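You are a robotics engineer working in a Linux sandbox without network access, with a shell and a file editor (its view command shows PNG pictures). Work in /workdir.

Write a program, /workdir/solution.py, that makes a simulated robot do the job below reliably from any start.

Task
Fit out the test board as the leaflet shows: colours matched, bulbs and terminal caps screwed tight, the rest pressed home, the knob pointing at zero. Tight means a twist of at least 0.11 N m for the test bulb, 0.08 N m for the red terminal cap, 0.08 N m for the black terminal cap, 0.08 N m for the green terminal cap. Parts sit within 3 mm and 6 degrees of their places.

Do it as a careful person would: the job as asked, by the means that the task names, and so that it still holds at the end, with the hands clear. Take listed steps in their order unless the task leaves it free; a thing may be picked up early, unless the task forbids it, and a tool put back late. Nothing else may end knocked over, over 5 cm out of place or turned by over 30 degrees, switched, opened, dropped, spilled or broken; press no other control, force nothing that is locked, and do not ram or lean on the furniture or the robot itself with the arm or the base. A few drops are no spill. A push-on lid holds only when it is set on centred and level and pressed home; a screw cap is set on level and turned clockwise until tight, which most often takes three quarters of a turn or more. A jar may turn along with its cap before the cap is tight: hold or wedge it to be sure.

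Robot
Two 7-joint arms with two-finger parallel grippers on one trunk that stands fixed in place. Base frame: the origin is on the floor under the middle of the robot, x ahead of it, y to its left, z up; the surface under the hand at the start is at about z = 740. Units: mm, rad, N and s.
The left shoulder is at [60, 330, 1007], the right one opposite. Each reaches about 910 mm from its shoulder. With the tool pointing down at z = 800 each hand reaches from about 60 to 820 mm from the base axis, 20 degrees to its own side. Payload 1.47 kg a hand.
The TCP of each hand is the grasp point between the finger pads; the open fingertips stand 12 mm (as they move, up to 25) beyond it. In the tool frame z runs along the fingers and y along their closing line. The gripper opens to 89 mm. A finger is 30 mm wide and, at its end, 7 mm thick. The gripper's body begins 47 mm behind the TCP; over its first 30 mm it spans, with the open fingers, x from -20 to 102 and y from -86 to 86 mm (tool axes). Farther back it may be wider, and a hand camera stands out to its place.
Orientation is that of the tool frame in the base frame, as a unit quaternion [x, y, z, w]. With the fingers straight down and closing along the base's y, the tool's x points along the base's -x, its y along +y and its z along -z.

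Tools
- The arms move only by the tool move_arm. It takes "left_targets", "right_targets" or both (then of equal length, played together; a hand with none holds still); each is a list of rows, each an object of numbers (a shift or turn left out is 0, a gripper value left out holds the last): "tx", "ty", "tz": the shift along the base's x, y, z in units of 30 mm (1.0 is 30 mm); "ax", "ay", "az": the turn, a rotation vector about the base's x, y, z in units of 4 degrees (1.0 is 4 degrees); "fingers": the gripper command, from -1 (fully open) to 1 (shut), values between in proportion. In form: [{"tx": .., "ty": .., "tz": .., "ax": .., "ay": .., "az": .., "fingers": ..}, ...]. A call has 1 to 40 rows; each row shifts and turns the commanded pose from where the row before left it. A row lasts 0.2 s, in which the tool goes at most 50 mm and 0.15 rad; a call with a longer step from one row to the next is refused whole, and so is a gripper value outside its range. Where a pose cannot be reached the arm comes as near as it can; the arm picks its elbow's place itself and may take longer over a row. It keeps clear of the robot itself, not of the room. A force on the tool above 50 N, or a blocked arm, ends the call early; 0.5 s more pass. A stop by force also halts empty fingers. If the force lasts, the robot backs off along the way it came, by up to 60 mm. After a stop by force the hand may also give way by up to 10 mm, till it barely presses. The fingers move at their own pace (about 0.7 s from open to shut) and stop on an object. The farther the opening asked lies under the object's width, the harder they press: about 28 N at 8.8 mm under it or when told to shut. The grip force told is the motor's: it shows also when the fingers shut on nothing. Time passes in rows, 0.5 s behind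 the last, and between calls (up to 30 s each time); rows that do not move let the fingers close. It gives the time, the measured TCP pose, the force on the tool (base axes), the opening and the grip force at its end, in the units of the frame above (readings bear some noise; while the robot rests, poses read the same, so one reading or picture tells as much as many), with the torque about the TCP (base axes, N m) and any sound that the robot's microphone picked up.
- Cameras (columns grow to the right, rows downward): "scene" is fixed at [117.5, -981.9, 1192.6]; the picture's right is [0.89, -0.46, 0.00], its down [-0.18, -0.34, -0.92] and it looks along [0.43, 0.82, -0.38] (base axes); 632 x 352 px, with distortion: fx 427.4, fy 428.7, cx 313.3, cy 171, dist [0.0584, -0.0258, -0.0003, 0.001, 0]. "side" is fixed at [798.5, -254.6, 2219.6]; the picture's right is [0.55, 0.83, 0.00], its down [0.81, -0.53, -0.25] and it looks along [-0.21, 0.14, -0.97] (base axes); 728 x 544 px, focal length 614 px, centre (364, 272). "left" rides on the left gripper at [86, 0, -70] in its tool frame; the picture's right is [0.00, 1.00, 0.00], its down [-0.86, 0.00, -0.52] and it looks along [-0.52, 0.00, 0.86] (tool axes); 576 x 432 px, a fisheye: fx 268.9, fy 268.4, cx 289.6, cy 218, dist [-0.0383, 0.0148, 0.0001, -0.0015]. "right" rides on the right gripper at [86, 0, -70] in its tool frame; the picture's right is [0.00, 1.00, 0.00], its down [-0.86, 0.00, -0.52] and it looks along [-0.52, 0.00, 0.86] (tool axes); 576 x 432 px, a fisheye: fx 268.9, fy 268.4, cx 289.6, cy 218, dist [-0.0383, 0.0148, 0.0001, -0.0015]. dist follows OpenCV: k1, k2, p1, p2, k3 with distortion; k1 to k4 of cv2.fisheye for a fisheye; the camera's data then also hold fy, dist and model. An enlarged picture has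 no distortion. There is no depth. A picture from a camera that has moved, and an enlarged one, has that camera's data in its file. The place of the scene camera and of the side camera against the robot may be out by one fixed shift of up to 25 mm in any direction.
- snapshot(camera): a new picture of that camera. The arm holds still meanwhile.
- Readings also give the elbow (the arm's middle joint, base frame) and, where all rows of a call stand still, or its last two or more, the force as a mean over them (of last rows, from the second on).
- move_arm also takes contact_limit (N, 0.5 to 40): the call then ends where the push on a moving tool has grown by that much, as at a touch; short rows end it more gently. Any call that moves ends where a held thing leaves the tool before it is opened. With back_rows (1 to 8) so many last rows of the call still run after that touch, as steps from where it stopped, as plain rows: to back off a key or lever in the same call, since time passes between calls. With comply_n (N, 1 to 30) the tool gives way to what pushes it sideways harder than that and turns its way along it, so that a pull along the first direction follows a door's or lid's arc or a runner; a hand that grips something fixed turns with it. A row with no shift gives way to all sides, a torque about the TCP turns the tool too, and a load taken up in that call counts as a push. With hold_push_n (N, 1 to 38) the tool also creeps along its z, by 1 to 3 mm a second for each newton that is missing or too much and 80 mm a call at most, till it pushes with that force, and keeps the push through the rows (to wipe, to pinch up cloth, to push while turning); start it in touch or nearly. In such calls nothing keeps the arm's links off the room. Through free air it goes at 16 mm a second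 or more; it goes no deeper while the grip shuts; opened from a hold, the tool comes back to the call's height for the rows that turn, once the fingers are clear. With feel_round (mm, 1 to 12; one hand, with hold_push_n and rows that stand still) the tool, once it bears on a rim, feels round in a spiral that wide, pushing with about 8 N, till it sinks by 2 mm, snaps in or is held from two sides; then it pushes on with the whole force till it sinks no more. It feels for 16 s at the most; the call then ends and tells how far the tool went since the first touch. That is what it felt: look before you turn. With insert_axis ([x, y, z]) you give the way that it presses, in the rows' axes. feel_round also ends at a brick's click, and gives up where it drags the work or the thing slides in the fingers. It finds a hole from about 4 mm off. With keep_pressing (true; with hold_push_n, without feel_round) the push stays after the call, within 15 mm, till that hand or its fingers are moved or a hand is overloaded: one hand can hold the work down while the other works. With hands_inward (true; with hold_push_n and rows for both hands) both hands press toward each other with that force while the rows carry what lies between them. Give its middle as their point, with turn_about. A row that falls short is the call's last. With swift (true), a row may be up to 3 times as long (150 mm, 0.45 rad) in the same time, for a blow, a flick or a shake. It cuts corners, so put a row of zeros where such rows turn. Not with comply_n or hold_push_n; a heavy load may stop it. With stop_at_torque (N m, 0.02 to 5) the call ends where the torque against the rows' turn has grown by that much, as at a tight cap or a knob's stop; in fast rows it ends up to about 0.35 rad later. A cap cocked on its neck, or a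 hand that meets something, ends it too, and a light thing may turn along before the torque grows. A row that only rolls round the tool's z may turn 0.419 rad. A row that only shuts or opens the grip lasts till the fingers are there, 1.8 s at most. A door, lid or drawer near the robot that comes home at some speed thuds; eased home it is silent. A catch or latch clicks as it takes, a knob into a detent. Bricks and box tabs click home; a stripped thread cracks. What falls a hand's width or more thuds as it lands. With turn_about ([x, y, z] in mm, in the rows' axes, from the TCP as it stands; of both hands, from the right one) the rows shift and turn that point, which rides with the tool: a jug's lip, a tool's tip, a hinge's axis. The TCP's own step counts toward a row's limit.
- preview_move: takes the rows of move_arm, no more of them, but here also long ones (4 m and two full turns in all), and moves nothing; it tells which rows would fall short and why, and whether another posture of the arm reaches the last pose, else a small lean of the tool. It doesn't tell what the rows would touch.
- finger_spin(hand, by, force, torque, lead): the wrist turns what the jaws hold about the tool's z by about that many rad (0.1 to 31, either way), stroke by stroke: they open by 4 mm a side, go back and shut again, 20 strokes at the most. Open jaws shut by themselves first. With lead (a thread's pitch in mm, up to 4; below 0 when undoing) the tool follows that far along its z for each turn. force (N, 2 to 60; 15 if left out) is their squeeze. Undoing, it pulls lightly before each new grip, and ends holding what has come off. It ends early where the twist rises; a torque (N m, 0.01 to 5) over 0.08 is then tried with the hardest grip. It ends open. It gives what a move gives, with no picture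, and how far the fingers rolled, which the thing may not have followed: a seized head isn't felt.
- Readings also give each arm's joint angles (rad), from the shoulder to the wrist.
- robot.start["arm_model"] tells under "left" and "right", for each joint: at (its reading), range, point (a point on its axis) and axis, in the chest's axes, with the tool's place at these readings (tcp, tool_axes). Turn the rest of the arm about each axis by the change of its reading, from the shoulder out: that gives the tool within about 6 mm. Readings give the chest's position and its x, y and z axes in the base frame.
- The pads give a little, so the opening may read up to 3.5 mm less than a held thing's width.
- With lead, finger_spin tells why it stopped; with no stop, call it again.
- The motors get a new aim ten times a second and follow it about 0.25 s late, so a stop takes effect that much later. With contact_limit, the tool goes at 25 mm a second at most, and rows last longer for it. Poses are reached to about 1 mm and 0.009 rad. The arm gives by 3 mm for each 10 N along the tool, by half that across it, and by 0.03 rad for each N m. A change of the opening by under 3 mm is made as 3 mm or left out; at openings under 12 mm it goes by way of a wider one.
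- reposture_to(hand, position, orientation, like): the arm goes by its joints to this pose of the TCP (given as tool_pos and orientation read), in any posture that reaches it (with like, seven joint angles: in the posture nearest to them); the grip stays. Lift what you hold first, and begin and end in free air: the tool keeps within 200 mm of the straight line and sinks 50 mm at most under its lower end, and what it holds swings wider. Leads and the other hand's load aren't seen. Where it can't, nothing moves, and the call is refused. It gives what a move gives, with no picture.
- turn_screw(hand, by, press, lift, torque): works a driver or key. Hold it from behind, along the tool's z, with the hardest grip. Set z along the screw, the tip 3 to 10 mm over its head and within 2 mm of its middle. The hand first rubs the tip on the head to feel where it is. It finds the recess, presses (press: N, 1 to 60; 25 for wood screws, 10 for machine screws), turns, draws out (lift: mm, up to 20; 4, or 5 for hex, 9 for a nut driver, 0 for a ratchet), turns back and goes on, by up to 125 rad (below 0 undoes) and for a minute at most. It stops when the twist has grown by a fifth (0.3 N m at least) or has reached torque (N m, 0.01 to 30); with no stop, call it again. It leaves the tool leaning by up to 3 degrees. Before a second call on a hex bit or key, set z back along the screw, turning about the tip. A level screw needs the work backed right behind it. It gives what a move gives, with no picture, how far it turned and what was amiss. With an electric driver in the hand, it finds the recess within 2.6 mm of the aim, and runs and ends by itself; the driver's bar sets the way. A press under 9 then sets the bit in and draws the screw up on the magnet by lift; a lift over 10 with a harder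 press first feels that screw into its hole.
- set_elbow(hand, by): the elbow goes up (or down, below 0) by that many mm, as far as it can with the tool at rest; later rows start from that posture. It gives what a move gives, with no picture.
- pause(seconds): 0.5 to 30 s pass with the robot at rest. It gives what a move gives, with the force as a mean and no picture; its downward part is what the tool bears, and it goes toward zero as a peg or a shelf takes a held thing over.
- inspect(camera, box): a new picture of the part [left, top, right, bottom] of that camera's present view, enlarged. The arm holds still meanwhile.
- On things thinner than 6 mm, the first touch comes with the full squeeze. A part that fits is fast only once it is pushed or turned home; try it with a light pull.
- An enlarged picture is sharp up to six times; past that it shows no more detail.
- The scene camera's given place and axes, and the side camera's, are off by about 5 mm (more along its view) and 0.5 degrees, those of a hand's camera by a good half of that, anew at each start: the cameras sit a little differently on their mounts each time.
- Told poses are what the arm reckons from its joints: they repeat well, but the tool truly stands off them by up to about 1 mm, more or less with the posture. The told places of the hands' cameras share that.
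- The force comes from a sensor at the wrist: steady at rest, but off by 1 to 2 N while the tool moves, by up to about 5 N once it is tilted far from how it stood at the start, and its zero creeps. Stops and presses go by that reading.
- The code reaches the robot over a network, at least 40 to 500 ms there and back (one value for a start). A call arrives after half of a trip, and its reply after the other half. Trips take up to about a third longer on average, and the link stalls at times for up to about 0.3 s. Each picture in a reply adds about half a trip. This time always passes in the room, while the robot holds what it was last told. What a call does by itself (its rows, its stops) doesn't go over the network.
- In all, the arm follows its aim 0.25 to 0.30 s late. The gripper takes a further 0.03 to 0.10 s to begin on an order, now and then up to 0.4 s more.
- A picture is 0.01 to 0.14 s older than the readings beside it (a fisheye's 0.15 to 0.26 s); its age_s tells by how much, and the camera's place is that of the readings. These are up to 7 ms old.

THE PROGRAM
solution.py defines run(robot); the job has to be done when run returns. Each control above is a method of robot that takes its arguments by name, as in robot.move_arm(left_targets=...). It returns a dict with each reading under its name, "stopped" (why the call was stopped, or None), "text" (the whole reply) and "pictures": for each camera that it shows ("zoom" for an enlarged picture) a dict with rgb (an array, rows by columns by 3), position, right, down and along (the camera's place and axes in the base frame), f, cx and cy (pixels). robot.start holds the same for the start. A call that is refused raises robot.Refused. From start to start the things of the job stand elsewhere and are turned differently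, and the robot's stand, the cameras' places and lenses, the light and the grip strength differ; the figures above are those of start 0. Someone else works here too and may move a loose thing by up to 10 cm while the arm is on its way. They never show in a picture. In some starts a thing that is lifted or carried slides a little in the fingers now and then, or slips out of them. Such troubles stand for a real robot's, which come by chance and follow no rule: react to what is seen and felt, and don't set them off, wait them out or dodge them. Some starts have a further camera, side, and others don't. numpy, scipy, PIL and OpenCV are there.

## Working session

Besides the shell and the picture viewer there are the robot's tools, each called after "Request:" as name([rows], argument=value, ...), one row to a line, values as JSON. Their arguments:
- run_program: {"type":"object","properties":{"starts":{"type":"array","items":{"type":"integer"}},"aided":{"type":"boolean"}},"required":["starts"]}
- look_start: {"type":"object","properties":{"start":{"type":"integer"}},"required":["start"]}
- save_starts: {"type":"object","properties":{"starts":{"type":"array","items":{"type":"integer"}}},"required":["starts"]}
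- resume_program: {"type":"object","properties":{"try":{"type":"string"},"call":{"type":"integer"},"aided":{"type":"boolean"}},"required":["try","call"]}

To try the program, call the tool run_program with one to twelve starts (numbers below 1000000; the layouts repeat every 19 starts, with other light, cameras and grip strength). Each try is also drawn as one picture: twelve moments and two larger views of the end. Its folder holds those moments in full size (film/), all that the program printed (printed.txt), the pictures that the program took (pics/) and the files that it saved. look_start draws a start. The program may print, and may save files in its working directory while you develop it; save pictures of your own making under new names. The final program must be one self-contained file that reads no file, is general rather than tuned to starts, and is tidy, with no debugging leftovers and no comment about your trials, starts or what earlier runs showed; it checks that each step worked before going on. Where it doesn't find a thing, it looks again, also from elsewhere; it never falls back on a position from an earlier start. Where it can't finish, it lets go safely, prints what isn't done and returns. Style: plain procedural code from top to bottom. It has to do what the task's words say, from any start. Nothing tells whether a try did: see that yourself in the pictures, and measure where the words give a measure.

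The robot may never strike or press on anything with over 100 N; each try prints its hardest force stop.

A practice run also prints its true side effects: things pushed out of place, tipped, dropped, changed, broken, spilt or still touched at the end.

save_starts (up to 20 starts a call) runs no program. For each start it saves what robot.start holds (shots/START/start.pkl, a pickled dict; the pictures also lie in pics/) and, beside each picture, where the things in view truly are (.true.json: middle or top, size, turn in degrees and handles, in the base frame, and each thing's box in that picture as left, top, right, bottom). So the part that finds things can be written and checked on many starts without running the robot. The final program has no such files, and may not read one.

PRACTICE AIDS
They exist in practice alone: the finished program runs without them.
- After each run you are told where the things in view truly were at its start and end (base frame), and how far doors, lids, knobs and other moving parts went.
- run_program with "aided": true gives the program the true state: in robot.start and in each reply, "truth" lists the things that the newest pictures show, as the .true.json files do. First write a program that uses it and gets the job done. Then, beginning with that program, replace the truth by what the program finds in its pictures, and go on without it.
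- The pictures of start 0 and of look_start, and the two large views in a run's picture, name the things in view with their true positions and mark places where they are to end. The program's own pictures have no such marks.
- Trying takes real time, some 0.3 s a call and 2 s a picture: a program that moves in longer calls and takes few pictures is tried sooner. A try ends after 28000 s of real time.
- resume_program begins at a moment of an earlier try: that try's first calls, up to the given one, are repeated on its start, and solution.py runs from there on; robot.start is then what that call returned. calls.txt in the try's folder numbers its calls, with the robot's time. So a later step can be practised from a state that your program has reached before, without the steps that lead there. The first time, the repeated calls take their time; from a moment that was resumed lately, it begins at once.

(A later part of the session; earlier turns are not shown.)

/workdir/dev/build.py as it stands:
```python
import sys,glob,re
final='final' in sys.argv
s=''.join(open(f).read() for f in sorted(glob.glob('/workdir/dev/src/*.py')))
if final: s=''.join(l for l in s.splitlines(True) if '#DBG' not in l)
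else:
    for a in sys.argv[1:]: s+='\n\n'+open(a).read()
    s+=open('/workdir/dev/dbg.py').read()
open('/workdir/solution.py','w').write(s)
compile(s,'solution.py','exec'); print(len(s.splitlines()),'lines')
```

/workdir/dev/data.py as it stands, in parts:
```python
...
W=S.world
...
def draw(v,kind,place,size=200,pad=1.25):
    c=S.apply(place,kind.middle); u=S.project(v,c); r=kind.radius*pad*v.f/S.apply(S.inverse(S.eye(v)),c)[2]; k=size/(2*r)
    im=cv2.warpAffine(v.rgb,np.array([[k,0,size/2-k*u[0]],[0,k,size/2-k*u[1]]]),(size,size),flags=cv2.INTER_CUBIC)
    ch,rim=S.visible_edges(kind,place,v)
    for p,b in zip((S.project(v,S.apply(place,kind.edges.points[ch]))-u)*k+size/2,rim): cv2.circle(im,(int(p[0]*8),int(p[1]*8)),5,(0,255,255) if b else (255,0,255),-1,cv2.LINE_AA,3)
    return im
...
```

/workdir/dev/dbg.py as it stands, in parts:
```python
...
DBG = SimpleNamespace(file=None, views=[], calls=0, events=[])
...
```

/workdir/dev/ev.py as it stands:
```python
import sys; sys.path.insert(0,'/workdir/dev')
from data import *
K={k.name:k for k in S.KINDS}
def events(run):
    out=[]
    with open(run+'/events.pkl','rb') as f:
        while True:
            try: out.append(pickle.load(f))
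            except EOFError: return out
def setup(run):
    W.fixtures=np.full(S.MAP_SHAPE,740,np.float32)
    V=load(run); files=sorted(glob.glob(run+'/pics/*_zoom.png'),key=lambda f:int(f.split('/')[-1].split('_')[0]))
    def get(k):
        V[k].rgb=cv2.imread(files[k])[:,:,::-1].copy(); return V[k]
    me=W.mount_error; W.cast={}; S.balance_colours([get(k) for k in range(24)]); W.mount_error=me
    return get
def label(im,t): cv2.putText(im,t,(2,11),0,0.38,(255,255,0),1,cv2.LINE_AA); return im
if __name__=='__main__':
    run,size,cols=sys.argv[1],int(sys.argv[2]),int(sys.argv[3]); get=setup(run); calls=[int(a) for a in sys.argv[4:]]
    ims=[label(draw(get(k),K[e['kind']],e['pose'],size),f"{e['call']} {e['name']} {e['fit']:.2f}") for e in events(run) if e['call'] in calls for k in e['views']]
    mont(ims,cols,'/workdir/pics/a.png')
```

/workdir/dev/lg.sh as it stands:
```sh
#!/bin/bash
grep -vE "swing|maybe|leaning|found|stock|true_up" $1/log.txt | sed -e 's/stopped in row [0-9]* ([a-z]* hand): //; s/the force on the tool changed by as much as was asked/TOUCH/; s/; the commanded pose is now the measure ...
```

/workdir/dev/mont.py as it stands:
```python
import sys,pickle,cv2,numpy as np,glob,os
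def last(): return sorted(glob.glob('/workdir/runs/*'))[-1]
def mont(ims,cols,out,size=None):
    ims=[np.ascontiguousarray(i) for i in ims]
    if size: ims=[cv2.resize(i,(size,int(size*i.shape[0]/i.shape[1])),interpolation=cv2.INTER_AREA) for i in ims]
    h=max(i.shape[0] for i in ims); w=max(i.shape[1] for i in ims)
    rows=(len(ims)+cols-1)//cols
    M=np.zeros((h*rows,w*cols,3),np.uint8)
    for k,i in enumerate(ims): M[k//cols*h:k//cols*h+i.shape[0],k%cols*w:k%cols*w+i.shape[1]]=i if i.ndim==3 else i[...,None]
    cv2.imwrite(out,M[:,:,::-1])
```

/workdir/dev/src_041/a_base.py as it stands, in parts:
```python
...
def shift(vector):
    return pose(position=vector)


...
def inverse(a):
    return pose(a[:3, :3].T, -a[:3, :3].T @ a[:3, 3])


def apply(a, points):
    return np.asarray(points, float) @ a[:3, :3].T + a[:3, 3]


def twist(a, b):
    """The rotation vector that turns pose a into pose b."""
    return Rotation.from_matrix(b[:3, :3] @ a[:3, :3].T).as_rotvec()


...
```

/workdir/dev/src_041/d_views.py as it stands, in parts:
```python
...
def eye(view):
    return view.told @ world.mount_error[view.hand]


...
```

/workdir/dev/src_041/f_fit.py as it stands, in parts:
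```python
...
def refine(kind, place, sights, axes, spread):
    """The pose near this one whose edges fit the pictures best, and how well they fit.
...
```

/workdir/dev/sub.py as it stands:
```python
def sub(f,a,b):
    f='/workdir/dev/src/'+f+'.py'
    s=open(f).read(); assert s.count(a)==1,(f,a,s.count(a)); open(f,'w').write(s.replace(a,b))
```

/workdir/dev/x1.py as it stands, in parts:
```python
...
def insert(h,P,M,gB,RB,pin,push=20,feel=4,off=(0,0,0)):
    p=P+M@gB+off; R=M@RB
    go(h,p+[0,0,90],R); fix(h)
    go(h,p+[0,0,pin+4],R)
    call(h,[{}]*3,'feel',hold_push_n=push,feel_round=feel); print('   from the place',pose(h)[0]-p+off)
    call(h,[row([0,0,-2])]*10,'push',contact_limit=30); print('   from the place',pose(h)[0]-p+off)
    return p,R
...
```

```bash
cd /workdir/dev && cp -r src src_043 && python3 - <<'E'
from sub import sub
sub('i_work','''def check_grip(hand, cameras):
''','''def centre_view(view, kind, own, axes):
    """Shifts a view's camera along the closing line, the y of the axes, till it shows a part between the pads."""
    seen = refine(kind, own, [(view, np.eye(4))], axes, (2, 1.5, 2.5, 0.7, 3, 0.7))[0]
    view.told = shift((apply(own, kind.middle) - apply(seen, kind.middle)) @ axes[:3, 1] * axes[:3, 1]) @ view.told


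def check_grip(hand, cameras):
''')
sub('i_work','''    measured, fit = refine(kind, grip, sights, axes, (2 if both''','''    for view in views if both else ():
        centre_view(view, kind, place @ grip, place @ axes)
    measured, fit = refine(kind, grip, sights, axes, (2 if both''')
E
cd /workdir; python3 dev/build.py; grep -n "def photo\|views.pkl\|told" dev/dbg.py; cat > /tmp/tc.py <<'E'
import sys; sys.path.insert(0,'/workdir/dev')
from ev import *
import io
S.DBG.file=io.StringIO(); S.check_held=lambda h:None; last={}
S.event=lambda n,**k:last.update(k)
for run in sorted(sum((glob.glob(f'runs/{r}') for r in sys.argv[1:]),[])):
    try: get=setup(run)
    except Exception as e: continue
    F=[]; odd=[]
    for e in events(run):
        if e['name']=='grip' and len(e['views'])==2:
            L=[get(k) for k in e['views']]; h=L[0].hand; place,w=L[0].hands[h]; kind=K[e['kind']]; g=S.inverse(place)@e['before']
            g=S.shift(-S.apply(g,kind.middle)*[0,1,0])@g
            part=S.SimpleNamespace(kind=kind,grip={h:g},width=w,use='axial' if g[2,2]<-0.7 and kind.family!='capacitor' else 'side',pose=None); W.held={h:part}
            S.tool=lambda hh:place; S.photo=lambda hh,*a:[v for v in L if v.hand==hh][0]
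            try: S.check_grip(h,[v.hand for v in L])
            except S.Setback as x: odd.append(f"{e['call']}:SETBACK")
            F.append((e['fit'],last['fit'])); d=(S.inverse(place)@last['pose']-S.inverse(place)@e['pose'])[:3,3]; a=np.degrees(S.twist(e['pose'],last['pose']))@e['pose'][:3,:3]
            if np.linalg.norm(d[[0,2]])>1.2 or abs(a).max()>5 or last['fit']<e['fit']-0.08: odd.append(f"{e['call']}{e['kind'][:5]} {e['fit']:.2f}>{last['fit']:.2f} d{d.round(1)} a{a.round(0)}")
    F=np.array(F); print(run[5:],len(F),'mean',F.mean(0).round(2),'min',F.min(0).round(2)); [print('    ',o) for o in odd]; sys.stdout.flush()
E
export OMP_NUM_THREADS=1; (python3 /tmp/tc.py '043_*' '040_*' > /tmp/a.txt 2>&1 & python3 /tmp/tc.py '031_*' '034_*' > /tmp/b.txt 2>&1; wait); cat /tmp/a.txt /tmp/b.txt
```

```text
2410 lines
33:def photo(*arguments):
53:    pickle.dump(dict(views=DBG.views, mount=world.mount, mount_error=world.mount_error), open("views.pkl", "wb"))
040_start204 24 mean [0.88 0.96] min [0.56 0.68]
040_start223 29 mean [0.84 0.93] min [0.52 0.63]
040_start242 26 mean [0.9  0.94] min [0.64 0.67]
     187black 0.74>0.77 d[-0.1 -0.1  0. ] a[ 0.  0. 34.]
040_start261 26 mean [0.92 0.95] min [0.58 0.54]
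043_start314 22 mean [0.88 0.93] min [0.59 0.63]
043_start315 24 mean [0.95 0.97] min [0.71 0.73]
043_start316 24 mean [0.95 1.01] min [0.68 0.76]
043_start317 22 mean [0.95 1.03] min [0.78 0.86]
043_start318 27 mean [0.86 0.9 ] min [0.27 0.25]
     370:SETBACK
     370bulb 0.27>0.25 d[-3.6  0.5 -1.8] a[-0.  1.  0.]
043_start319 24 mean [0.97 1.03] min [0.7  0.78]
043_start320 27 mean [0.75 0.89] min [0.45 0.5 ]
     516:SETBACK
043_start321 24 mean [0.94 0.95] min [0.67 0.67]
043_start322 37 mean [0.65 0.91] min [0.38 0.63]
     265black 0.55>0.88 d[ 0.7 -1.   0.3] a[  0.  -0. -20.]
     271black 0.55>0.75 d[-0.1  0.2 -0. ] a[ -0.  -0. -20.]
     288black 0.56>0.79 d[-0.2  0.   0.2] a[ -0.  -0. -22.]
     305black 0.54>0.77 d[-0.2  0.1  0.3] a[ -0.  -0. -92.]
     322black 0.54>0.76 d[-0.  -0.5  0.1] a[  0.  -0. -90.]
     328black 0.46>0.73 d[ 0.5 -1.   0.1] a[ 0. -0. -6.]
     398black 0.57>0.88 d[ 0.8 -0.8  0.4] a[ -0.  -0. -36.]
     404black 0.58>0.77 d[-0.2 -0.5  0.2] a[  0.   0. -38.]
     421black 0.57>0.75 d[-0.2 -0.1  0.1] a[ -0.   0. -42.]
     445black 0.46>0.63 d[ 0.3  0.1 -0.4] a[ -0.  -0. -42.]
     558black 0.46>0.81 d[ 0.6 -0.7  0.3] a[ 0. -0. -8.]
     637black 0.51>0.90 d[ 0.8 -1.1  0.3] a[-0.  0. 38.]
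     643black 0.55>0.73 d[ 0.1 -0.  -0. ] a[-0. -0. 36.]
     660black 0.58>0.75 d[-0.1 -0.1  0.3] a[-0. -0. 40.]
     677black 0.55>0.75 d[ 0.1 -0.3 -0.3] a[ 0. -0. 42.]
     693black 0.59>0.74 d[-0.3 -0.3  0.2] a[ 0. -0. 40.]
     699black 0.47>0.73 d[ 0.9 -1.4  0.2] a[-0.  0. 38.]
     730yello 0.65>0.95 d[ 1.1 -1.2  0.3] a[-0.  0.  8.]
     736yello 0.68>1.09 d[-0.2  0.2  0.3] a[-0.  0.  7.]
043_start331 24 mean [1.   1.03] min [0.78 0.83]
031_start61 24 mean [0.99 1.01] min [0.82 0.83]
031_start63 22 mean [0.91 0.92] min [0.68 0.69]
031_start64 22 mean [0.89 0.99] min [0.62 0.72]
031_start65 24 mean [0.78 1.  ] min [0.56 0.78]
     254bulb 0.68>0.80 d[ 0.7 -0.  -1. ] a[ 0. -0.  0.]
031_start66 22 mean [0.91 1.01] min [0.58 0.79]
031_start67 23 mean [0.75 0.91] min [0.55 0.67]
     221bulb 0.55>0.67 d[ 0.9  0.  -1.2] a[ 0.  0. -0.]
031_start68 25 mean [1.01 1.02] min [0.76 0.79]
     95fuse 1.01>0.89 d[-0.  -0.1  0.1] a[-0. -0. -0.]
031_start90 25 mean [0.84 0.92] min [0.23 0.24]
     130:SETBACK
     130black 0.23>0.24 d[ 0.1  0.6 -0.1] a[ -0.   0. -42.]
     375bulb 0.61>0.71 d[ 0.9 -0.6 -1.4] a[-0.  0. -0.]
034_start109 22 mean [0.9  0.96] min [0.63 0.67]
034_start69 24 mean [0.96 1.01] min [0.79 0.82]
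     431red c 1.11>1.12 d[-0.5 -0.7 -0. ] a[-0.  0. 12.]
034_start70 22 mean [0.91 1.02] min [0.72 0.81]
034_start72 28 mean [0.96 1.02] min [0.61 0.81]
034_start73 26 mean [0.86 0.95] min [0.53 0.59]
034_start74 24 mean [0.92 0.95] min [0.55 0.6 ]
034_start75 20 mean [0.9  1.02] min [0.62 0.77]
034_start77 26 mean [1.03 1.07] min [0.68 0.73]
```

```bash
cd /workdir && cat > /tmp/tc2.py <<'E'
import sys; sys.path.insert(0,'/workdir/dev')
from ev import *
import io
S.DBG.file=sys.stdout; S.check_held=lambda h:None; last={}; ims=[]
S.event=lambda n,**k:last.update(k)
for a in sys.argv[1:]:
    run,*calls=a.split(':'); run='runs/'+run; get=setup(run)
    for e in events(run):
        if e['name']=='grip' and str(e['call']) in calls:
            L=[get(k) for k in e['views']]; h=L[0].hand; place,w=L[0].hands[h]; kind=K[e['kind']]; g=S.inverse(place)@e['before']
            g=S.shift(-S.apply(g,kind.middle)*[0,1,0])@g
            part=S.SimpleNamespace(kind=kind,grip={h:g},width=w,use='axial' if g[2,2]<-0.7 and kind.family!='capacitor' else 'side',pose=None); W.held={h:part}
            S.tool=lambda hh:place; S.photo=lambda hh,*a:[v for v in L if v.hand==hh][0]
            try: S.check_grip(h,[v.hand for v in L])
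            except S.Setback as x: print(x)
            ims+=[label(draw(v,kind,last['pose'],250),f"{run[-3:]} {e['call']} {last['fit']:.2f}") for v in L]
mont(ims,6,'pics/a.png')
E
OMP_NUM_THREADS=1 python3 /tmp/tc2.py 040_start242:187 034_start69:431 043_start322:265:271:637:730 043_start318:370 043_start320:516 031_start90:130 | cut -c1-150
```

```text
[0 0]     pins [ 2.85 -1.87] 32 32
[0 0]   grip black capacitor left 2 fit 0.77 foot moved [-2.43  0.17  0.9 ] turned [  2.02  -7.4  -31.9 ] SLID
[0 0]     pins [ 1.86 -1.53] 12 12
[0 0]   grip red capacitor left 2 fit 1.12 foot moved [0.3  0.11 0.33] turned [ -0.18  -0.03 -11.99] 
[0 0]     pins [ 7.34 -0.94] 2 2
[0 0]   grip black capacitor right 2 fit 0.88 foot moved [-0.19 -0.07  0.15] turned [-2.12  0.25 -0.23] 
[0 0]     pins [ 4.16 -2.37] -22 -22
[0 0]   grip black capacitor left 2 fit 0.75 foot moved [-0.01  0.03  1.04] turned [-0.03  0.22 22.03] 
[0 0]     pins [ 6.95 -0.96] 0 0
[0 0]   grip black capacitor right 2 fit 0.90 foot moved [-0.21  0.01  0.44] turned [-0.08 -0.16 -0.04] 
[0 0]     pins [ 6.81 -1.3 ] 2 2
[0 0]   grip yellow capacitor right 2 fit 0.95 foot moved [ 0.74 -0.05  0.13] turned [-2.05  0.73 -0.08] 
[0 0]   grip bulb left 2 fit 0.25 foot moved [ 0.    0.34 11.25] turned [-0.34  2.28 -0.22] SLID
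the bulb is not held as it should be
[0 0]   grip link left 2 fit 0.50 foot moved [-3.54 -0.39  4.25] turned [-0.12 -0.67 -0.08] SLID
the link is not held as it should be
[0 0]     pins [ 0.71 -0.47] -40 -40
[0 0]   grip black capacitor left 2 fit 0.24 foot moved [-6.98  0.03  0.1 ] turned [-0.93 -2.7  39.99] SLID
the black capacitor is not held as it should be
```

View /workdir/pics/a.png

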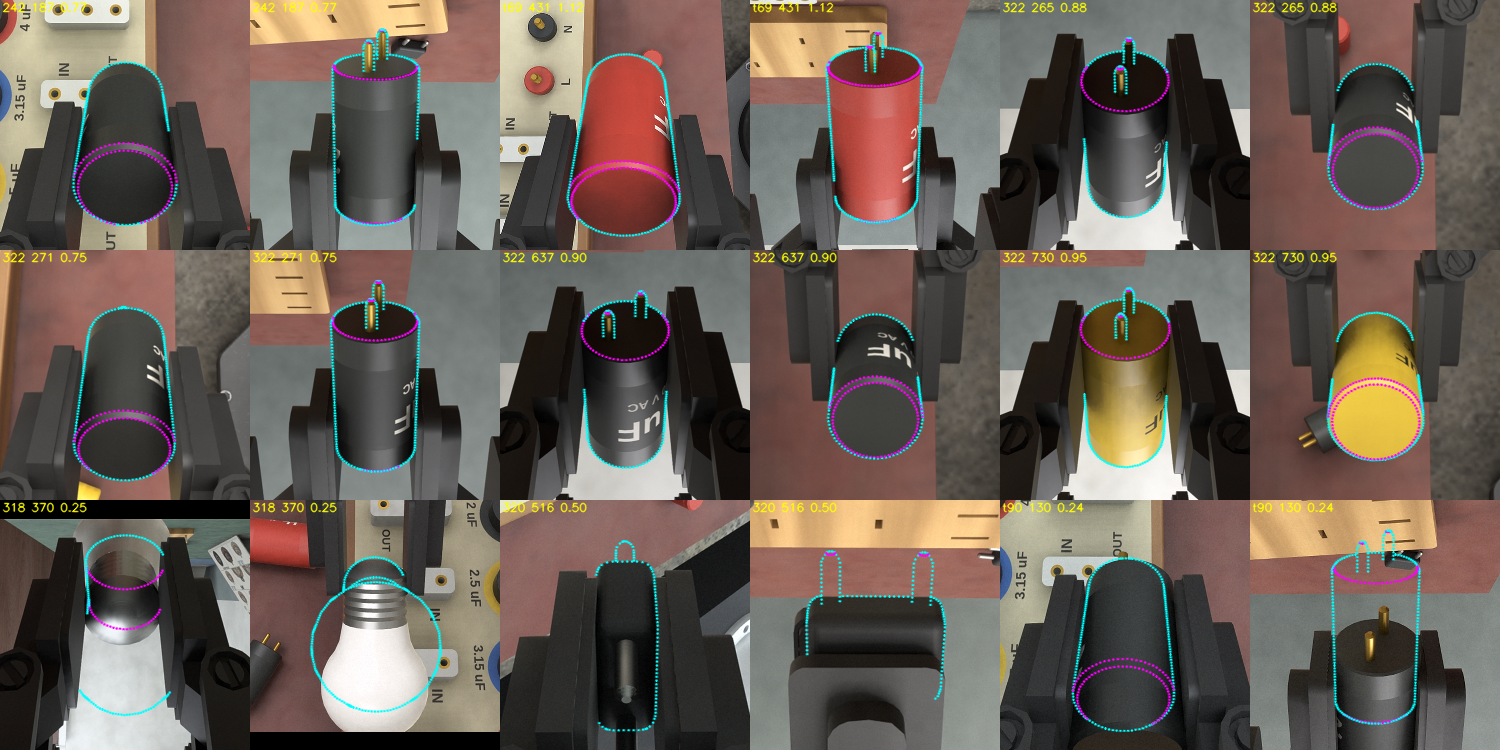

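```bash
cd /workdir && bash dev/lg.sh runs/043_start318 | grep -vE "pins|bore|examine" | awk -F'[][ ]' '$2>=350 && $2<=560' | cut -c1-170 | head -70; echo; bash dev/lg.sh runs/043_start320 | grep -vE "pins|bore|examine" | awk -F'[][ ]' '$2>=455 && $2<=545' | cut -c1-170
```

```text
[350 705] > finger_spin right {'by': 22, 'force': 15, 'torque': 0.15, 'lead': 3.6} [598.4 84.9 847.9] F [-0.3, -0.2, 0.4] w 65.10 fingers rolled: 18.5 | strokes: 7
[351 726] > finger_spin right {'by': 22, 'force': 15, 'torque': 0.15, 'lead': 3.6} [598.4 84.8 848.4] F [-0.5, 0.1, 0.3] w 65.10 fingers rolled: 0.017 | strokes: 2 | stop
[354 734] right {cl4} [599.2 85. 877.9] F [-0.4, -0.1, 1.0] w 0.00 TOUCH
[354 734] touch at 0.97 []
[357 737] seated bulb 1.12 [0.03 0.16 1.17] [-0.21 0.01 -0.62]
[357 737] PICK bulb left side [712.75 307.9 758.83] cost 13.43 z [ 0.01 0.19 -0.98] w 26.00 38.00
[361 745] hover bulb fit 1.15 0.93 moved [-0.46 0.56 -0.09] [-0.19 0.01 0.08]
[362 749] left {cl5} [710.6 276.3 769. ] F [-0.8, 0.2, 0.2] w 38.00 
[364 753] PASS bulb left side
[370 764] grip bulb left 2 fit 0.27 foot moved [ 3.57 -0.17 13.07] turned [-0.08 1.3 -0.16] SLID
[370 764] SETBACK the bulb is not held as it should be 
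[371 764] grip bulb left 1 fit 0.30 foot moved [-5.88 0. -3.91] turned [ 0. -11.17 -0. ] SLID
[371 764] PUT bulb left [ 318.3 -260.3 751.89] z [ 0.17 0.1 -0.98]
[374 772] grip bulb left 1 fit 0.26 foot moved [-1.27 0. -7.61] turned [ 0. -1.65 -0. ] SLID
[375 774] left {cl4} [ 321.7 -259.1 819. ] F [-0.7, 0.6, 0.7] w 25.20 TOUCH
[376 775] left {cl4} [ 321.9 -259.1 819. ] F [-0.8, 0.4, 0.5] w 25.20 TOUCH
[377 776] left {cl4} [ 321.9 -259.3 819. ] F [-0.9, 0.6, 1.1] w 25.20 TOUCH
[378 777] left {cl4} [ 322. -259.3 819. ] F [-0.9, 0.4, 0.9] w 25.20 TOUCH
[379 779] SETBACK something is in the way of the bulb 
[380 779] grip bulb left 1 fit 0.24 foot moved [-0.02 0. -1.35] turned [-0. 5.04 0. ] 
[380 779] PUT bulb left [ 332.3 -106.3 751.89] z [ 0.17 0.1 -0.98]
[382 782] grip bulb left 1 fit 0.34 foot moved [-1.61 0. -6.24] turned [ 0. -3.51 -0. ] SLID
[383 783] left {cl4} [ 336.3 -105.1 819.3] F [-0.8, 0.3, 0.8] w 25.20 TOUCH
[384 784] left {cl4} [ 336.2 -104.9 819.3] F [-1.1, 0.7, 1.0] w 25.20 TOUCH
[385 785] left {cl4} [ 336.2 -105.2 819.3] F [-0.9, 0.4, 0.7] w 25.20 TOUCH
[386 786] left {cl4} [ 336.1 -105.1 819.3] F [-1.0, 0.9, 0.7] w 25.20 TOUCH
[387 788] SETBACK something is in the way of the bulb 
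[388 788] grip bulb left 1 fit 0.28 foot moved [-0.01 0. 0.15] turned [-0. 2.11 0. ] 
[388 788] PUT bulb left [ 382.3 -280.3 751.89] z [-0.1 -0.17 -0.98]
[390 794] grip bulb left 1 fit 0.48 foot moved [ -1.28 0. -13.76] turned [-0. 22.41 0. ] SLID
[391 796] left {cl4} [ 380.1 -284.4 818.9] F [-0.6, 0.5, 0.8] w 25.20 TOUCH
[392 797] left {cl4} [ 380.2 -284.5 818.9] F [-0.9, 0.8, 0.7] w 25.20 TOUCH
[393 798] left {cl4} [ 380.1 -284.1 818.9] F [-0.9, 0.2, 0.7] w 25.20 TOUCH
[394 799] left {cl4} [ 380.3 -284.4 818.9] F [-0.9, 0.1, 0.7] w 25.20 TOUCH
[395 801] SETBACK something is in the way of the bulb 
[396 801] grip bulb left 1 fit 0.47 foot moved [-1.33 0. -1.39] turned [-0. 13.06 0. ] SLID
[396 801] PUT bulb left [365.93 146. 779.79] z [-0.22 0.13 -0.97]
[398 804] grip bulb left 1 fit 0.40 foot moved [0.13 0. 0.33] turned [ 0. -0.51 -0. ] 
[399 807] left {cl4} [361.4 148.8 816.2] F [-0.9, 0.3, 0.4] w 25.20 TOUCH
[400 808] left {cl4} [361.8 148.3 815.6] F [-0.9, 0.5, 0.4] w 25.20 TOUCH
[401 809] left {cl4} [362.2 148.1 815.1] F [-1.1, 0.4, 0.2] w 25.20 TOUCH
[402 810] left {cl4} [362.3 147.6 814.7] F [-1.2, 0.5, 0.1] w 25.20 TOUCH
[403 812] SETBACK something is in the way of the bulb 
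[404 812] grip bulb left 1 fit 0.36 foot moved [0.34 0. 1.03] turned [ 0. -1.34 -0. ] 
[404 812] PUT bulb left [621.57 168.34 779.79] z [-0.25 0.07 -0.97]
[406 815] grip bulb left 1 fit 0.39 foot moved [0.07 0. 0.9 ] turned [-0. 0.49 0. ] 
[407 817] left {cl4} [617.1 168.9 814.2] F [-1.1, 0.5, 0.8] w 25.20 TOUCH
[408 818] left {cl4} [617.1 168.9 814.4] F [-1.0, 0.5, 0.3] w 25.20 TOUCH
[409 819] left {cl4} [617.3 168.8 812.8] F [-1.0, 0.6, 0.0] w 25.20 TOUCH
[410 820] left {cl4} [617.2 169. 812.9] F [-1.1, 0.4, 0.0] w 25.20 TOUCH
[411 822] SETBACK something is in the way of the bulb 
[412 822] grip bulb left 1 fit 0.32 foot moved [0.16 0. 1.52] turned [ 0. -0.15 -0. ] 
[412 822] PUT bulb left [364.47 282.49 776.74] z [ 0.08 0.86 -0.5 ]
[414 825] grip bulb left 1 fit 0.26 foot moved [-0.09 0. 2.28] turned [-0. 0.9 0. ] SLID
[415 828] left {cl4} [359.1 281.4 790.2] F [-1.2, 0.3, 0.6] w 25.20 TOUCH
[416 829] left {cl4} [359. 281.5 790.2] F [-1.2, 0.5, 0.3] w 25.20 TOUCH
[417 830] left {cl4} [359.1 281.6 790. ] F [-1.1, 0.4, 0.0] w 25.20 TOUCH
[418 831] left {cl4} [359.1 281.5 789.8] F [-1.1, 0.5, 0.0] w 25.20 TOUCH
[419 833] SETBACK something is in the way of the bulb 
[420 833] grip bulb left 1 fit 0.25 foot moved [-0.17 0. 2.8 ] turned [-0. 0.97 0. ] SLID
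[420 833] PUT bulb left [511.8 453.81 766.64] z [-0.48 -0.13 -0.87]
[422 836] grip bulb left 1 fit 0.19 foot moved [-0.9 0. -1.53] turned [ 0. -0.21 -0. ] 
[423 838] left {cl4} [508.5 453.1 795.4] F [-1.1, 0.6, 0.3] w 25.20 TOUCH
[424 839] left {cl4} [508.5 452.7 794.1] F [-0.8, 0.7, 0.0] w 25.20 TOUCH
[425 840] left {cl4} [508.7 452.7 793.2] F [-1.1, 0.6, 0.3] w 25.20 TOUCH
[426 841] left {cl4} [508.8 453. 792.2] F [-1.0, 0.6, 0.1] w 25.20 TOUCH
[427 843] SETBACK something is in the way of the bulb 
[428 843] grip bulb left 1 fit 0.46 foot moved [ 6.21 0. 10.84] turned [-0. 5.66 0. ] SLID
[428 843] PUT bulb left [372.41 395.65 758.26] z [-0.69 -0.15 -0.71]
[430 846] grip bulb left 1 fit 0.23 foot moved [2.25 0. 1.74] turned [-0. 3.98 0. ] SLID

[455 973] sink 4.00 [ 0.1 -0.1 4.85] F [ 0.2 -1. 15.3] []
[456 975] sink 4.00 [ 0.2 -0.2 4.75] F [-0.2 -1.8 20.7] []
[457 976] sink 4.00 [-0.1 -0.5 4.75] F [ 0.4 -1.4 25.6] []
[458 977] right {} [398.3 143.1 834.4] F [-0.9, -1.1, 29.8] w 0.00 heard: snap
[458 977] sink 4.00 [ 0.1 -0.7 3.55] F [-1.1 -1.5 29.7] ['snap']
[459 978] eased [-0.4 -1.5 3.75] F [ 0.1 0.3 -0.4] ['snap']
[462 982] seated link 1.53 [-0.52 -0.36 -0.56] [ 0.01 -0.43 -0.01]
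[462 982] PICK link right side [282.49 298.08 745.53] cost 10.47 z [-0. 0. -1.] w 29.00 47.00
[465 986] hover link fit 0.58 0.92 moved [-0.6 -1.28 -0.16] [-0.06 0.08 0.11]
[466 991] right {cl5} [274.6 289.3 766.3] F [0.2, 0.5, -0.7] w 46.90 
[468 995] PASS link right side
[472 1003] grip link right 2 fit 0.83 foot moved [-0.72 0.11 0.24] turned [ 0.01 -0.71 -0.04] 
[473 1009] left {cl5} [429.9 26.8 942.1] F [1.2, -0.2, -0.8] w 49.00 
[478 1014] grip link left 2 fit 0.57 foot moved [-0.37 0.52 0.17] turned [-0.02 0.47 -0.08] 
[478 1014] SET link left [417. 87.43 788.09] cost 0.21
[481 1019] grip link left 1 fit 0.72 foot moved [0.63 0. 0.7 ] turned [-0. 1.1 -0. ] 
[482 1022] left {cl5} [417.3 85.9 841.1] F [0.9, -0.4, -0.4] w 28.90 
[482 1022] over [-0.2 -0.63 15.41]
[483 1024] sink 2.50 [-0.3 0.27 15.31] F [ 0. 0. -0.2] []
[484 1025] sink 2.50 [-0. -0.13 13.11] F [ 0.1 0.1 -0.2] []
[485 1026] sink 2.50 [ 0.1 -0.23 10.71] F [ 0. 0.2 -0.2] []
[486 1028] sink 2.50 [ 0.1 -0.13 8.51] F [ 0. 0.2 -0.1] []
[487 1029] sink 2.50 [-0.2 0.57 5.31] F [0. 0. 0.1] []
[488 1030] sink 2.50 [ 0.3 -0.33 3.41] F [ 0. 0. -0.3] []
[489 1032] sink 2.50 [ 0.3 -0.53 2.11] F [ 1. -0.2 2.6] []
[490 1033] sink 4.00 [ 0.3 -0.43 2.11] F [-0.2 0. 8.7] []
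[491 1034] sink 4.00 [ 0.3 -0.43 2.01] F [ 0.4 1.4 15.8] []
[492 1036] eased [ 0.3 -0.53 1.91] F [-0.2 0.1 0. ] []
[493 1036] grip link left 1 fit 0.88 foot moved [-0.02 0. -0.01] turned [ 0. -0.01 0. ] 
[493 1036] sits -0.59 (np.float64(0.6500560344576538), np.float64(0.4079247014954171))
[497 1044] left {cl4} [417.5 87.3 839. ] F [1.1, -0.4, -0.3] w 0.00 TOUCH
[497 1044] touch at 4.15 []
[498 1045] sink 4.00 [-0.1 0. 8.15] F [-0.6 0.9 6.7] []
[499 1046] sink 4.00 [-0.1 0.1 8.15] F [-0.9 0.4 13.2] []
[500 1048] sink 4.00 [-0.2 0.2 8.15] F [ 0.1 1.9 20.2] []
[501 1049] sink 4.00 [-0.2 0.2 8.15] F [-1.5 0.5 27.1] []
[502 1050] left {pushnp.float64(35.1)} [417.2 87.6 839. ] F [0.1, 2.1, 35.6] w 0.00 
[502 1050] sink 4.00 [-0.3 0.3 8.15] F [-1. 2.5 35.9] []
[503 1052] left {push38} [417.1 87.6 839.1] F [2.0, 0.1, 37.5] w 0.00 
[503 1052] sink 2.81 [-0.4 0.3 8.25] F [ 0.9 0.5 37.8] []
[504 1053] eased [-1.1 0.3 7.95] F [-0.3 -0.1 0. ] []
[505 1055] SETBACK the link is not fast in its seat 
[505 1055] PICK link left axial [417. 87.43 797.04] cost 0.12 z [ 0. 0. -1.] w 12.00 30.00
[508 1059] hover link fit 0.58 1.00 moved [ 1.33 -1.14 -0.31] [0.02 0.06 0.04]
[509 1064] left {cl5} [418.1 85.9 821.1] F [0.8, -0.3, -0.8] w 29.90 
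[516 1074] grip link left 2 fit 0.45 foot moved [-2.94 1.1 4.9 ] turned [-0.15 1.15 0.1 ] SLID
[516 1074] SETBACK the link is not held as it should be 
[517 1074] grip link left 1 fit 0.52 foot moved [-9.75 -0. 1.89] turned [ -0. -21.45 -0. ] SLID
[517 1074] PUT link left [309.41 27.49 750.69] z [ 0.55 0.45 -0.71]
[522 1084] grip link left 1 fit 0.66 foot moved [-0.07 0. 0.1 ] turned [-0. -0.03 -0. ] 
[523 1088] left {cl4} [295.1 8.4 771.3] F [1.2, -0.1, -0.6] w 11.90 
[525 1091] SETBACK the link had to be left to find its own rest 
[532 1099] PICK link right foot [311.88 23.38 757.48] cost 8.39 z [-0.01 0. -1. ] w 29.00 47.00
[535 1106] hover link fit 0.88 1.20 moved [-0.8 1.19 -0.38] [-0.09 -0.04 -0.17]
[536 1111] right {cl5} [311.7 23.4 778.3] F [0.0, 0.7, -0.5] w 45.90 
[538 1114] PASS link right foot
[543 1123] grip link right 2 fit 0.84 foot moved [-0.54 0.05 1.04] turned [-0.18 -0.52 -0.04] 
[544 1129] left {cl5} [429.4 35.7 960. ] F [1.4, -0.5, -1.1] w 46.90 
```

```bash
cd /workdir && bash dev/lg.sh runs/043_start315 | grep -vE "pins|bore|examine|sink|eased" | grep -n -A200 "PICK link" | grep -B200 -m1 "PICK knob" | cut -d'[' -f2- | cut -c1-170 | tail -75
```

```text
536 1090] grip link left 1 fit 0.85 foot moved [-1.35 0. 0.22] turned [-0. -2.4 -0. ] 
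537 1093] left {cl5} [515.4 87.1 841. ] F [1.0, 0.6, -0.8] w 28.90 
537 1093] over [-0.64 -0.29 14.45]
543 1104] left {push10, feel2} [515.1 86.1 829.1] F [1.4, 0.4, 0.0] w 28.90 went: [-1.0, -1.5, -9.9] | SANK
543 1104] felt [-0.94 -1.29 2.55] []
544 1104] grip link left 1 fit 0.72 foot moved [-1.11 0. 0.14] turned [-0. -1.8 -0. ] 
544 1104] sits 2.56 (np.float64(0.8371866283727097), np.float64(1.1516445109112416))
548 1111] left {cl4} [516.5 87.1 835.3] F [1.1, 0.8, -0.4] w 0.00 TOUCH
548 1111] touch at 0.20 []
553 1117] left {} [515.6 87.8 834.2] F [-1.0, 1.2, 27.0] w 0.00 heard: snap
557 1121] seated link 1.39 [-0.01 -0. -0.04] [ 0. -0.01 -0. ]
557 1121] PICK link left carry [366.92 408.48 746.21] cost 29.20 z [-0. -0. -1.] w 29.00 47.00
560 1126] hover link fit 1.30 1.51 moved [-0.04 -1. -0.2 ] [ 0.21 0.17 -0.29]
561 1130] left {cl5} [366.6 407.1 767.1] F [0.7, 0.5, -0.9] w 47.20 
564 1134] grip link left 1 fit 0.73 foot moved [-0.22 0. -1.6 ] turned [ 0. -1.61 0. ] 
564 1134] PUT link left [408.5 182.33 745.94] z [-0. 0. -1.]
566 1138] grip link left 1 fit 1.23 foot moved [-0.28 0. -2.55] turned [ 0. -1.24 0. ] SLID
567 1142] left {cl4} [406.6 178.2 765.9] F [0.7, 0.5, -0.6] w 28.90 TOUCH
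569 1145] PICK link right side [406. 178. 745.94] cost 8.74 z [-0. -0. -1.] w 29.00 47.00
573 1153] hover link fit 1.30 1.57 moved [-0.82 -0.15 -0.09] [ 0.18 -0.1 0.1 ]
574 1158] right {cl5} [410.4 187.5 766.3] F [-0.2, 0.1, -0.1] w 48.80 
576 1161] PASS link right side
581 1168] grip link right 2 fit 0.98 foot moved [ 1.35 -0.17 -1.29] turned [ 0.05 -0.19 -0.22] 
582 1173] left {cl5} [430.1 23.9 941.2] F [1.0, 0.9, -1.3] w 48.00 
587 1178] grip link left 2 fit 1.07 foot moved [-0.02 0.43 -0.22] turned [ 0.01 -0.59 0.06] 
587 1178] SET link left [515.71 31.51 788.34] cost 0.20
589 1183] > reposture_to left {} [516. 31. 869.4] F [0.6, 0.2, -0.6] w 0.00 stopped (left hand): the held thing left the tool
589 1183] SETBACK the left hand was stopped on its way 
589 1183] SETBACK the link slipped out of the fingers 
602 1201] PICK link left carry [415.14 418.08 746.11] cost 31.57 z [ 0. 0. -1.] w 34.00 52.00
605 1208] hover link fit 1.29 1.39 moved [-0.1 -0.64 -0.05] [-0. -0. -0.13]
606 1212] left {cl5} [415. 417.1 766. ] F [0.9, 0.6, -0.7] w 52.00 
609 1216] grip link left 1 fit 1.23 foot moved [-0.37 -0. -0.42] turned [0. 0.59 0. ] 
609 1216] PUT link left [408.5 182.33 745.94] z [-0. -0. -1.]
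611 1219] grip link left 1 fit 1.27 foot moved [-0.21 -0. -0.66] turned [0. 0.62 0. ] 
612 1223] left {cl4} [406.6 177.3 766. ] F [0.8, 0.2, -0.3] w 34.10 TOUCH
614 1226] PICK link right side [406. 178. 745.94] cost 8.74 z [-0. -0. -1.] w 29.00 47.00
618 1233] hover link fit 1.29 1.45 moved [-0.34 -0.98 -0.2 ] [-0.01 -0.08 0.01]
619 1237] right {cl5} [411.9 187.2 767.7] F [-0.3, 0.2, -0.4] w 48.80 
621 1241] PASS link right side
622 1242] > reposture_to right {} [414.1 149.2 851. ] F [1.0, -0.3, -0.9] w 0.00 stopped (right hand): the held thing left the tool
622 1242] SETBACK the right hand was stopped on its way 
622 1242] SETBACK the link slipped out of the fingers 
680 1321] table 344.00 1010.00 -602.00 594.00 leaflet [ 808.03 -262. 827.51 152. ] racks [array([565., 331., 282., 162.]), array([ 654., -333., 76., 122.])]
680 1321] PICK link right carry [432.06 176.18 746.05] cost 123.23 z [ 0. -0. -1.] w 29.00 47.00
684 1336] hover link fit 1.07 1.49 moved [-1.05 0.3 -0.04] [ 0.01 -0.1 0.99]
685 1341] right {cl5} [420.3 168.4 766.5] F [-0.7, 0.0, -0.3] w 47.20 
688 1344] grip link right 1 fit 1.34 foot moved [0.57 0. 0.68] turned [-0. 0.24 0. ] 
688 1344] PUT link right [408.87 168.1 745.94] z [ 0. 0. -1.]
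690 1347] grip link right 1 fit 1.30 foot moved [0.37 0. 0.88] turned [-0. 0.21 0. ] 
691 1352] right {cl4} [398.2 153.2 766.7] F [-0.3, -0.2, 0.0] w 28.90 TOUCH
693 1354] SETBACK the link had to be left to find its own rest 
700 1362] PICK link right side [406.37 164.91 748.48] cost 8.98 z [ 0.05 0.05 -1. ] w 29.00 47.00
703 1367] hover link fit 1.11 1.41 moved [ 0.63 0.7 -0.02] [ 0.01 -0.02 -0.04]
704 1371] right {cl5} [412.1 172.8 768.1] F [-0.6, 0.2, -0.4] w 46.80 
706 1374] PASS link right side
711 1381] grip link right 2 fit 0.98 foot moved [-0.28 -0.02 2.34] turned [ 0.39 -3.5 -0.01] SLID
712 1386] left {cl5} [429.3 27.3 943.4] F [1.4, 0.8, -0.6] w 47.20 
717 1390] grip link left 2 fit 1.12 foot moved [-0.1 0.06 -0.25] turned [ 0.03 -0.97 0.18] 
717 1390] SET link left [515.71 31.51 788.34] cost 3.20
720 1395] grip link left 1 fit 0.82 foot moved [-0.01 -0. 1.37] turned [-0. 2.36 0. ] 
721 1398] left {cl5} [516.1 31.8 842.6] F [1.0, 0.7, 0.0] w 29.20 
721 1398] over [ 0.31 0.15 15.54]
731 1409] grip link left 1 fit 0.98 foot moved [-1.52 0. 1.16] turned [ 0. -0.99 -0. ] 
731 1409] sits 2.64 (np.float64(0.5782129026266654), np.float64(0.34067080605031735))
735 1417] left {cl4} [516.7 31.1 835.5] F [1.4, 0.5, 0.3] w 0.00 TOUCH
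735 1417] touch at 0.40 []
740 1423] left {} [515.6 31.4 834.2] F [-2.0, 2.3, 26.5] w 0.00 heard: snap
744 1427] seated link 1.31 [-0.01 -0.01 -0.2 ] [ 0. -0. -0.02]
744 1427] SETBACK the link cannot be reached 
807 1514] table 344.00 1042.00 -604.00 594.00 leaflet [ 808.56 -262. 827.79 152. ] racks [array([565., 331., 282., 162.]), array([ 654., -333., 76., 122.])]
857 1584] table 344.00 1044.00 -602.00 594.00 leaflet [ 809.8 -262. 827.06 154. ] racks [array([565., 331., 282., 162.]), array([ 654., -333., 76., 122.])]
907 1655] table 344.00 998.93 -602.00 594.00 leaflet [ 807.91 -264. 827.91 152. ] racks [array([565., 331., 282., 162.]), array([ 654., -334., 76., 120.])]
957 1726] table 344.00 1044.00 -602.00 594.00 leaflet [ 807.59 -262. 828.75 152. ] racks [array([564., 331., 284., 162.]), array([ 655., -333., 78., 122.])]
957 1726] PICK knob right axial [ 573.03 -326.89 749.74] cost 0.19 z [ 0. 0. -1.] w 31.82 49.82
```

```bash
cd /workdir && grep -E "found|maybe.*link" runs/043_start315/log.txt | awk -F'[][ ]' '$2>=590' | cut -c1-190 | head -60; cat dev/pc.py; OMP_NUM_THREADS=1 python3 dev/pc.py 043_start315 500 3 590 602
```

```text
[596 1190]     maybe  link [542.64  17.05 777.93] axis [ 0.95  0.31 -0.  ] score 296.98 0.37 0.97 fit 0.37 pl 0.88 merit 0.27
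[596 1190]     maybe  link [556.51  17.59 790.98] axis [-0.56  0.83 -0.  ] score 289.06 0.44 0.73 fit 0.35 pl 1.00 merit 0.29
[596 1190]     maybe  link [550.83  26.85 790.89] axis [ 0.43 -0.9  -0.  ] score 282.94 0.40 0.79 fit 0.32 pl 1.00 merit 0.26
[596 1190]     maybe  link [552.39  21.2  777.89] axis [-0.73 -0.68 -0.  ] score 255.74 0.35 0.88 fit 0.38 pl 0.94 merit 0.28
[596 1190]     maybe T link [549.22  12.06 786.95] axis [-0.32  0.95 -0.02] score 413.69 0.81 1.00 fit 0.64 pl 1.00 merit 0.64
[596 1190]     maybe T link [542.65  22.81 787.84] axis [ 0.52 -0.85 -0.02] score 367.69 0.70 1.00 fit 0.31 pl 1.00 merit 0.29
[596 1190]     maybe T link [549.09  13.84 781.81] axis [ 0.19  0.7  -0.69] score 360.34 0.61 0.99 fit 0.25 pl 0.75 merit 0.18
[596 1190]     maybe T link [541.32  19.39 778.11] axis [0.99 0.14 0.07] score 322.40 0.49 0.99 fit 0.26 pl 0.66 merit 0.15
[596 1190]     maybe T link [545.17  20.3  790.78] axis [ 0.23 -0.4  -0.89] score 316.87 0.57 1.00 fit 0.26 pl 1.00 merit 0.23
[596 1190]     maybe  link [504.69 146.42 777.97] axis [-1.    0.05 -0.  ] score 135.55 0.37 0.42 fit 0.38 pl 0.60 merit 0.21
[596 1190]     maybe T link [504.96 142.57 786.36] axis [-0.99  0.08 -0.07] score 149.55 0.40 0.42 fit 0.23 pl 1.00 merit 0.23
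[602 1201]     maybe T link [548.52  10.94 786.95] axis [-0.25  0.97 -0.06] score 449.03 0.68 0.84 fit 0.62 pl 1.00 merit 0.62
[602 1201]     maybe T link [547.57  21.14 793.1 ] axis [-0.14 -0.42 -0.9 ] score 389.79 0.62 0.81 fit 0.32 pl 1.00 merit 0.30
[602 1201]     maybe T link [546.04  15.59 789.17] axis [-0.02  0.81 -0.58] score 422.90 0.72 0.80 fit 0.29 pl 0.90 merit 0.25
[602 1201]     maybe T link [545.44  22.92 786.54] axis [ 0.26 -0.96 -0.05] score 388.53 0.61 0.80 fit 0.43 pl 1.00 merit 0.40
[602 1201]     maybe T link [545.89  21.36 787.51] axis [ 0.44  0.07 -0.9 ] score 364.72 0.59 0.77 fit 0.21 pl 1.00 merit 0.19
[629 1250]     maybe  link [432.06 176.18 746.05] axis [-0.81 -0.58 -0.  ] score 644.05 0.78 1.00 fit 1.07 pl 1.00 merit 1.07
[629 1250]     maybe  link [422.47 168.99 745.94] axis [ 0.79  0.62 -0.  ] score 564.92 0.70 1.00 fit 0.63 pl 1.00 merit 0.59
[629 1250]     maybe  link [427.24 177.22 745.96] axis [-0.02 -1.   -0.  ] score 461.66 0.56 1.00 fit 0.33 pl 1.00 merit 0.28
[629 1250]     maybe  link [431.09 171.28 745.95] axis [-0.49  0.87 -0.  ] score 459.91 0.56 1.00 fit 0.44 pl 1.00 merit 0.37
[629 1250]     maybe  link [427.98 175.92 745.93] axis [ 0.68 -0.73 -0.  ] score 452.75 0.56 1.00 fit 0.44 pl 1.00 merit 0.37
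[629 1250]     maybe T link [543.75  20.96 785.56] axis [ 0.52 -0.81  0.26] score 423.27 0.71 0.98 fit 0.33 pl 1.00 merit 0.33
[629 1250]     maybe T link [548.56  10.09 786.62] axis [-0.28  0.95 -0.15] score 424.52 0.73 0.93 fit 0.85 pl 1.00 merit 0.85
[629 1250]     maybe T link [546.62  17.48 787.37] axis [ 0.16 -0.51 -0.85] score 394.71 0.71 0.99 fit 0.37 pl 0.76 merit 0.27
[629 1250]     maybe T link [548.58   9.86 786.49] axis [-0.27  0.95 -0.14] score 417.27 0.70 0.96 fit 0.84 pl 1.00 merit 0.83
[629 1250]     maybe T link [548.41  11.98 778.53] axis [-0.18  0.49  0.86] score 403.56 0.75 0.98 fit 0.61 pl 0.83 merit 0.49
[629 1250]   found link [432.06 176.18 746.05] axis [-0.81 -0.58 -0.  ] share 0.78 fit 1.07
[629 1250]   found link [548.56  10.09 786.62] axis [-0.28  0.95 -0.15] share 0.73 fit 0.85
[700 1362]     maybe  link [406.37 164.91 748.48] axis [-0.58 -0.81 -0.07] score 662.53 0.80 1.00 fit 1.11 pl 1.00 merit 1.11
[700 1362]     maybe  link [399.4  155.07 746.01] axis [0.55 0.83 0.  ] score 578.72 0.70 1.00 fit 0.60 pl 1.00 merit 0.56
[700 1362]     maybe  link [407.15 160.66 745.97] axis [-0.8  0.6 -0. ] score 477.00 0.58 1.00 fit 0.41 pl 1.00 merit 0.35
[700 1362]     maybe  link [401.47 163.33 745.94] axis [ 0.89 -0.45  0.  ] score 476.40 0.58 1.00 fit 0.43 pl 1.00 merit 0.37
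[700 1362]     maybe  link [400.9  166.33 745.93] axis [ 0.23 -0.97 -0.  ] score 471.72 0.57 1.00 fit 0.34 pl 1.00 merit 0.28
[700 1362]   found link [406.37 164.91 748.48] axis [-0.58 -0.81 -0.07] share 0.80 fit 1.11
[751 1435]     maybe  link [542.68  18.65 777.89] axis [ 0.93  0.36 -0.  ] score 363.24 0.48 0.92 fit 0.32 pl 0.85 merit 0.25
[751 1435]     maybe  link [541.43  13.8  777.94] axis [ 0.68  0.74 -0.  ] score 336.05 0.43 0.94 fit 0.28 pl 0.94 merit 0.23
[751 1435]     maybe  link [552.15  23.   777.92] axis [-0.87 -0.5  -0.  ] score 329.17 0.46 0.86 fit 0.30 pl 0.75 merit 0.19
[751 1435]     maybe  link [555.95  16.27 790.96] axis [-0.39  0.92 -0.  ] score 325.25 0.47 0.76 fit 0.39 pl 1.00 merit 0.33
[751 1435]     maybe  link [550.85  27.46 790.94] axis [ 0.4  -0.91  0.  ] score 324.05 0.45 0.79 fit 0.30 pl 1.00 merit 0.26
[751 1435]     maybe T link [549.05  12.12 786.39] axis [-0.32  0.95 -0.01] score 440.06 0.85 0.98 fit 0.55 pl 1.00 merit 0.55
[751 1435]     maybe T link [544.35  22.89 786.27] axis [ 0.5  -0.87  0.03] score 407.28 0.76 0.99 fit 0.32 pl 1.00 merit 0.30
[751 1435]     maybe T link [546.95  17.87 785.72] axis [ 0.37  0.38 -0.85] score 393.73 0.61 0.93 fit 0.22 pl 0.88 merit 0.18
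[751 1435]     maybe T link [544.6   22.35 788.12] axis [ 0.6  -0.61 -0.52] score 404.59 0.63 0.94 fit 0.19 pl 0.89 merit 0.16
[751 1435]     maybe T link [549.49  11.36 786.86] axis [-0.22  0.86 -0.45] score 414.85 0.68 0.95 fit 0.38 pl 0.78 merit 0.29
[751 1435]     maybe  link [503.67 147.55 777.93] axis [-1.    0.05  0.  ] score 176.60 0.48 0.41 fit 0.39 pl 0.52 merit 0.18
[751 1435]     maybe  link [501.09 151.97 777.95] axis [-0.74 -0.68  0.  ] score 126.27 0.36 0.39 fit 0.28 pl 0.48 merit 0.10
[751 1435]     maybe T link [506.34 138.11 797.64] axis [-1.    0.06  0.06] score 227.98 0.71 0.33 fit 0.34 pl 0.83 merit 0.28
[751 1435]     maybe T link [505.74 142.84 791.46] axis [-0.96 -0.14  0.26] score 214.48 0.56 0.39 fit 0.32 pl 0.89 merit 0.28
[757 1446]     maybe T link [548.84  12.68 786.98] axis [-0.27  0.96 -0.06] score 468.69 0.68 0.83 fit 0.55 pl 1.00 merit 0.55
[757 1446]     maybe T link [546.21  15.31 792.6 ] axis [ 0.3   0.33 -0.9 ] score 414.10 0.59 0.84 fit 0.26 pl 1.00 merit 0.24
[757 1446]     maybe T link [545.57  24.64 786.23] axis [ 0.27 -0.96 -0.02] score 399.40 0.63 0.78 fit 0.39 pl 1.00 merit 0.36
[757 1446]     maybe T link [547.56  22.44 793.03] axis [-0.26 -0.34 -0.9 ] score 390.34 0.64 0.80 fit 0.27 pl 1.00 merit 0.25
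[757 1446]     maybe T link [548.84  12.68 787.02] axis [-0.27  0.96 -0.07] score 443.32 0.67 0.82 fit 0.54 pl 1.00 merit 0.53
[807 1514]     maybe  link [542.25  19.69 778.01] axis [ 0.9   0.44 -0.  ] score 374.56 0.46 0.99 fit 0.32 pl 0.77 merit 0.24
[807 1514]     maybe  link [551.95  24.87 777.98] axis [-0.83 -0.56 -0.  ] score 338.86 0.45 0.92 fit 0.35 pl 0.75 merit 0.23
[807 1514]     maybe  link [545.46  18.06 777.97] axis [0.18 0.98 0.  ] score 307.21 0.38 0.98 fit 0.20 pl 0.92 merit 0.16
[807 1514]     maybe  link [549.37  27.17 790.95] axis [ 0.52 -0.85 -0.  ] score 290.06 0.38 0.87 fit 0.27 pl 1.00 merit 0.22
[807 1514]     maybe T link [545.7   20.2  782.59] axis [ 0.51  0.24 -0.83] score 395.71 0.63 1.00 fit 0.26 pl 0.70 merit 0.17
[807 1514]     maybe T link [543.08  19.32 782.04] axis [0.93 0.38 0.  ] score 382.86 0.46 0.99 fit 0.19 pl 0.88 merit 0.16
[807 1514]     maybe T link [543.11  26.21 788.2 ] axis [ 0.54 -0.74 -0.4 ] score 398.48 0.74 0.99 fit 0.20 pl 0.86 merit 0.17
"""pictures by call number: pc.py RUN SIZE COLS FIRST LAST"""
import cv2,numpy as np,sys,glob,os
sys.path.insert(0,'/workdir/dev')
from mont import mont
run,size,cols,a,b=sys.argv[1],*map(int,sys.argv[2:6])
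files=sorted(glob.glob(f'/workdir/runs/{run}/pics/*zoom.png'),key=lambda f:int(os.path.basename(f).split('_')[0]))
calls=[int(l.split()[0]) for l in open(f'/workdir/runs/{run}/calls.txt') if 'inspect' in l]
ims=[]
for f,c in zip(files,calls):
    if a<=c<=b:
        im=cv2.imread(f)[:,:,::-1].copy(); cv2.putText(im,f'{c} ({os.path.basename(f)[:-9]})',(10,30),0,0.9,(255,255,0),2); ims.append(im)
mont(ims,cols,'/workdir/pics/a.png',size); print(len(ims))
6
```

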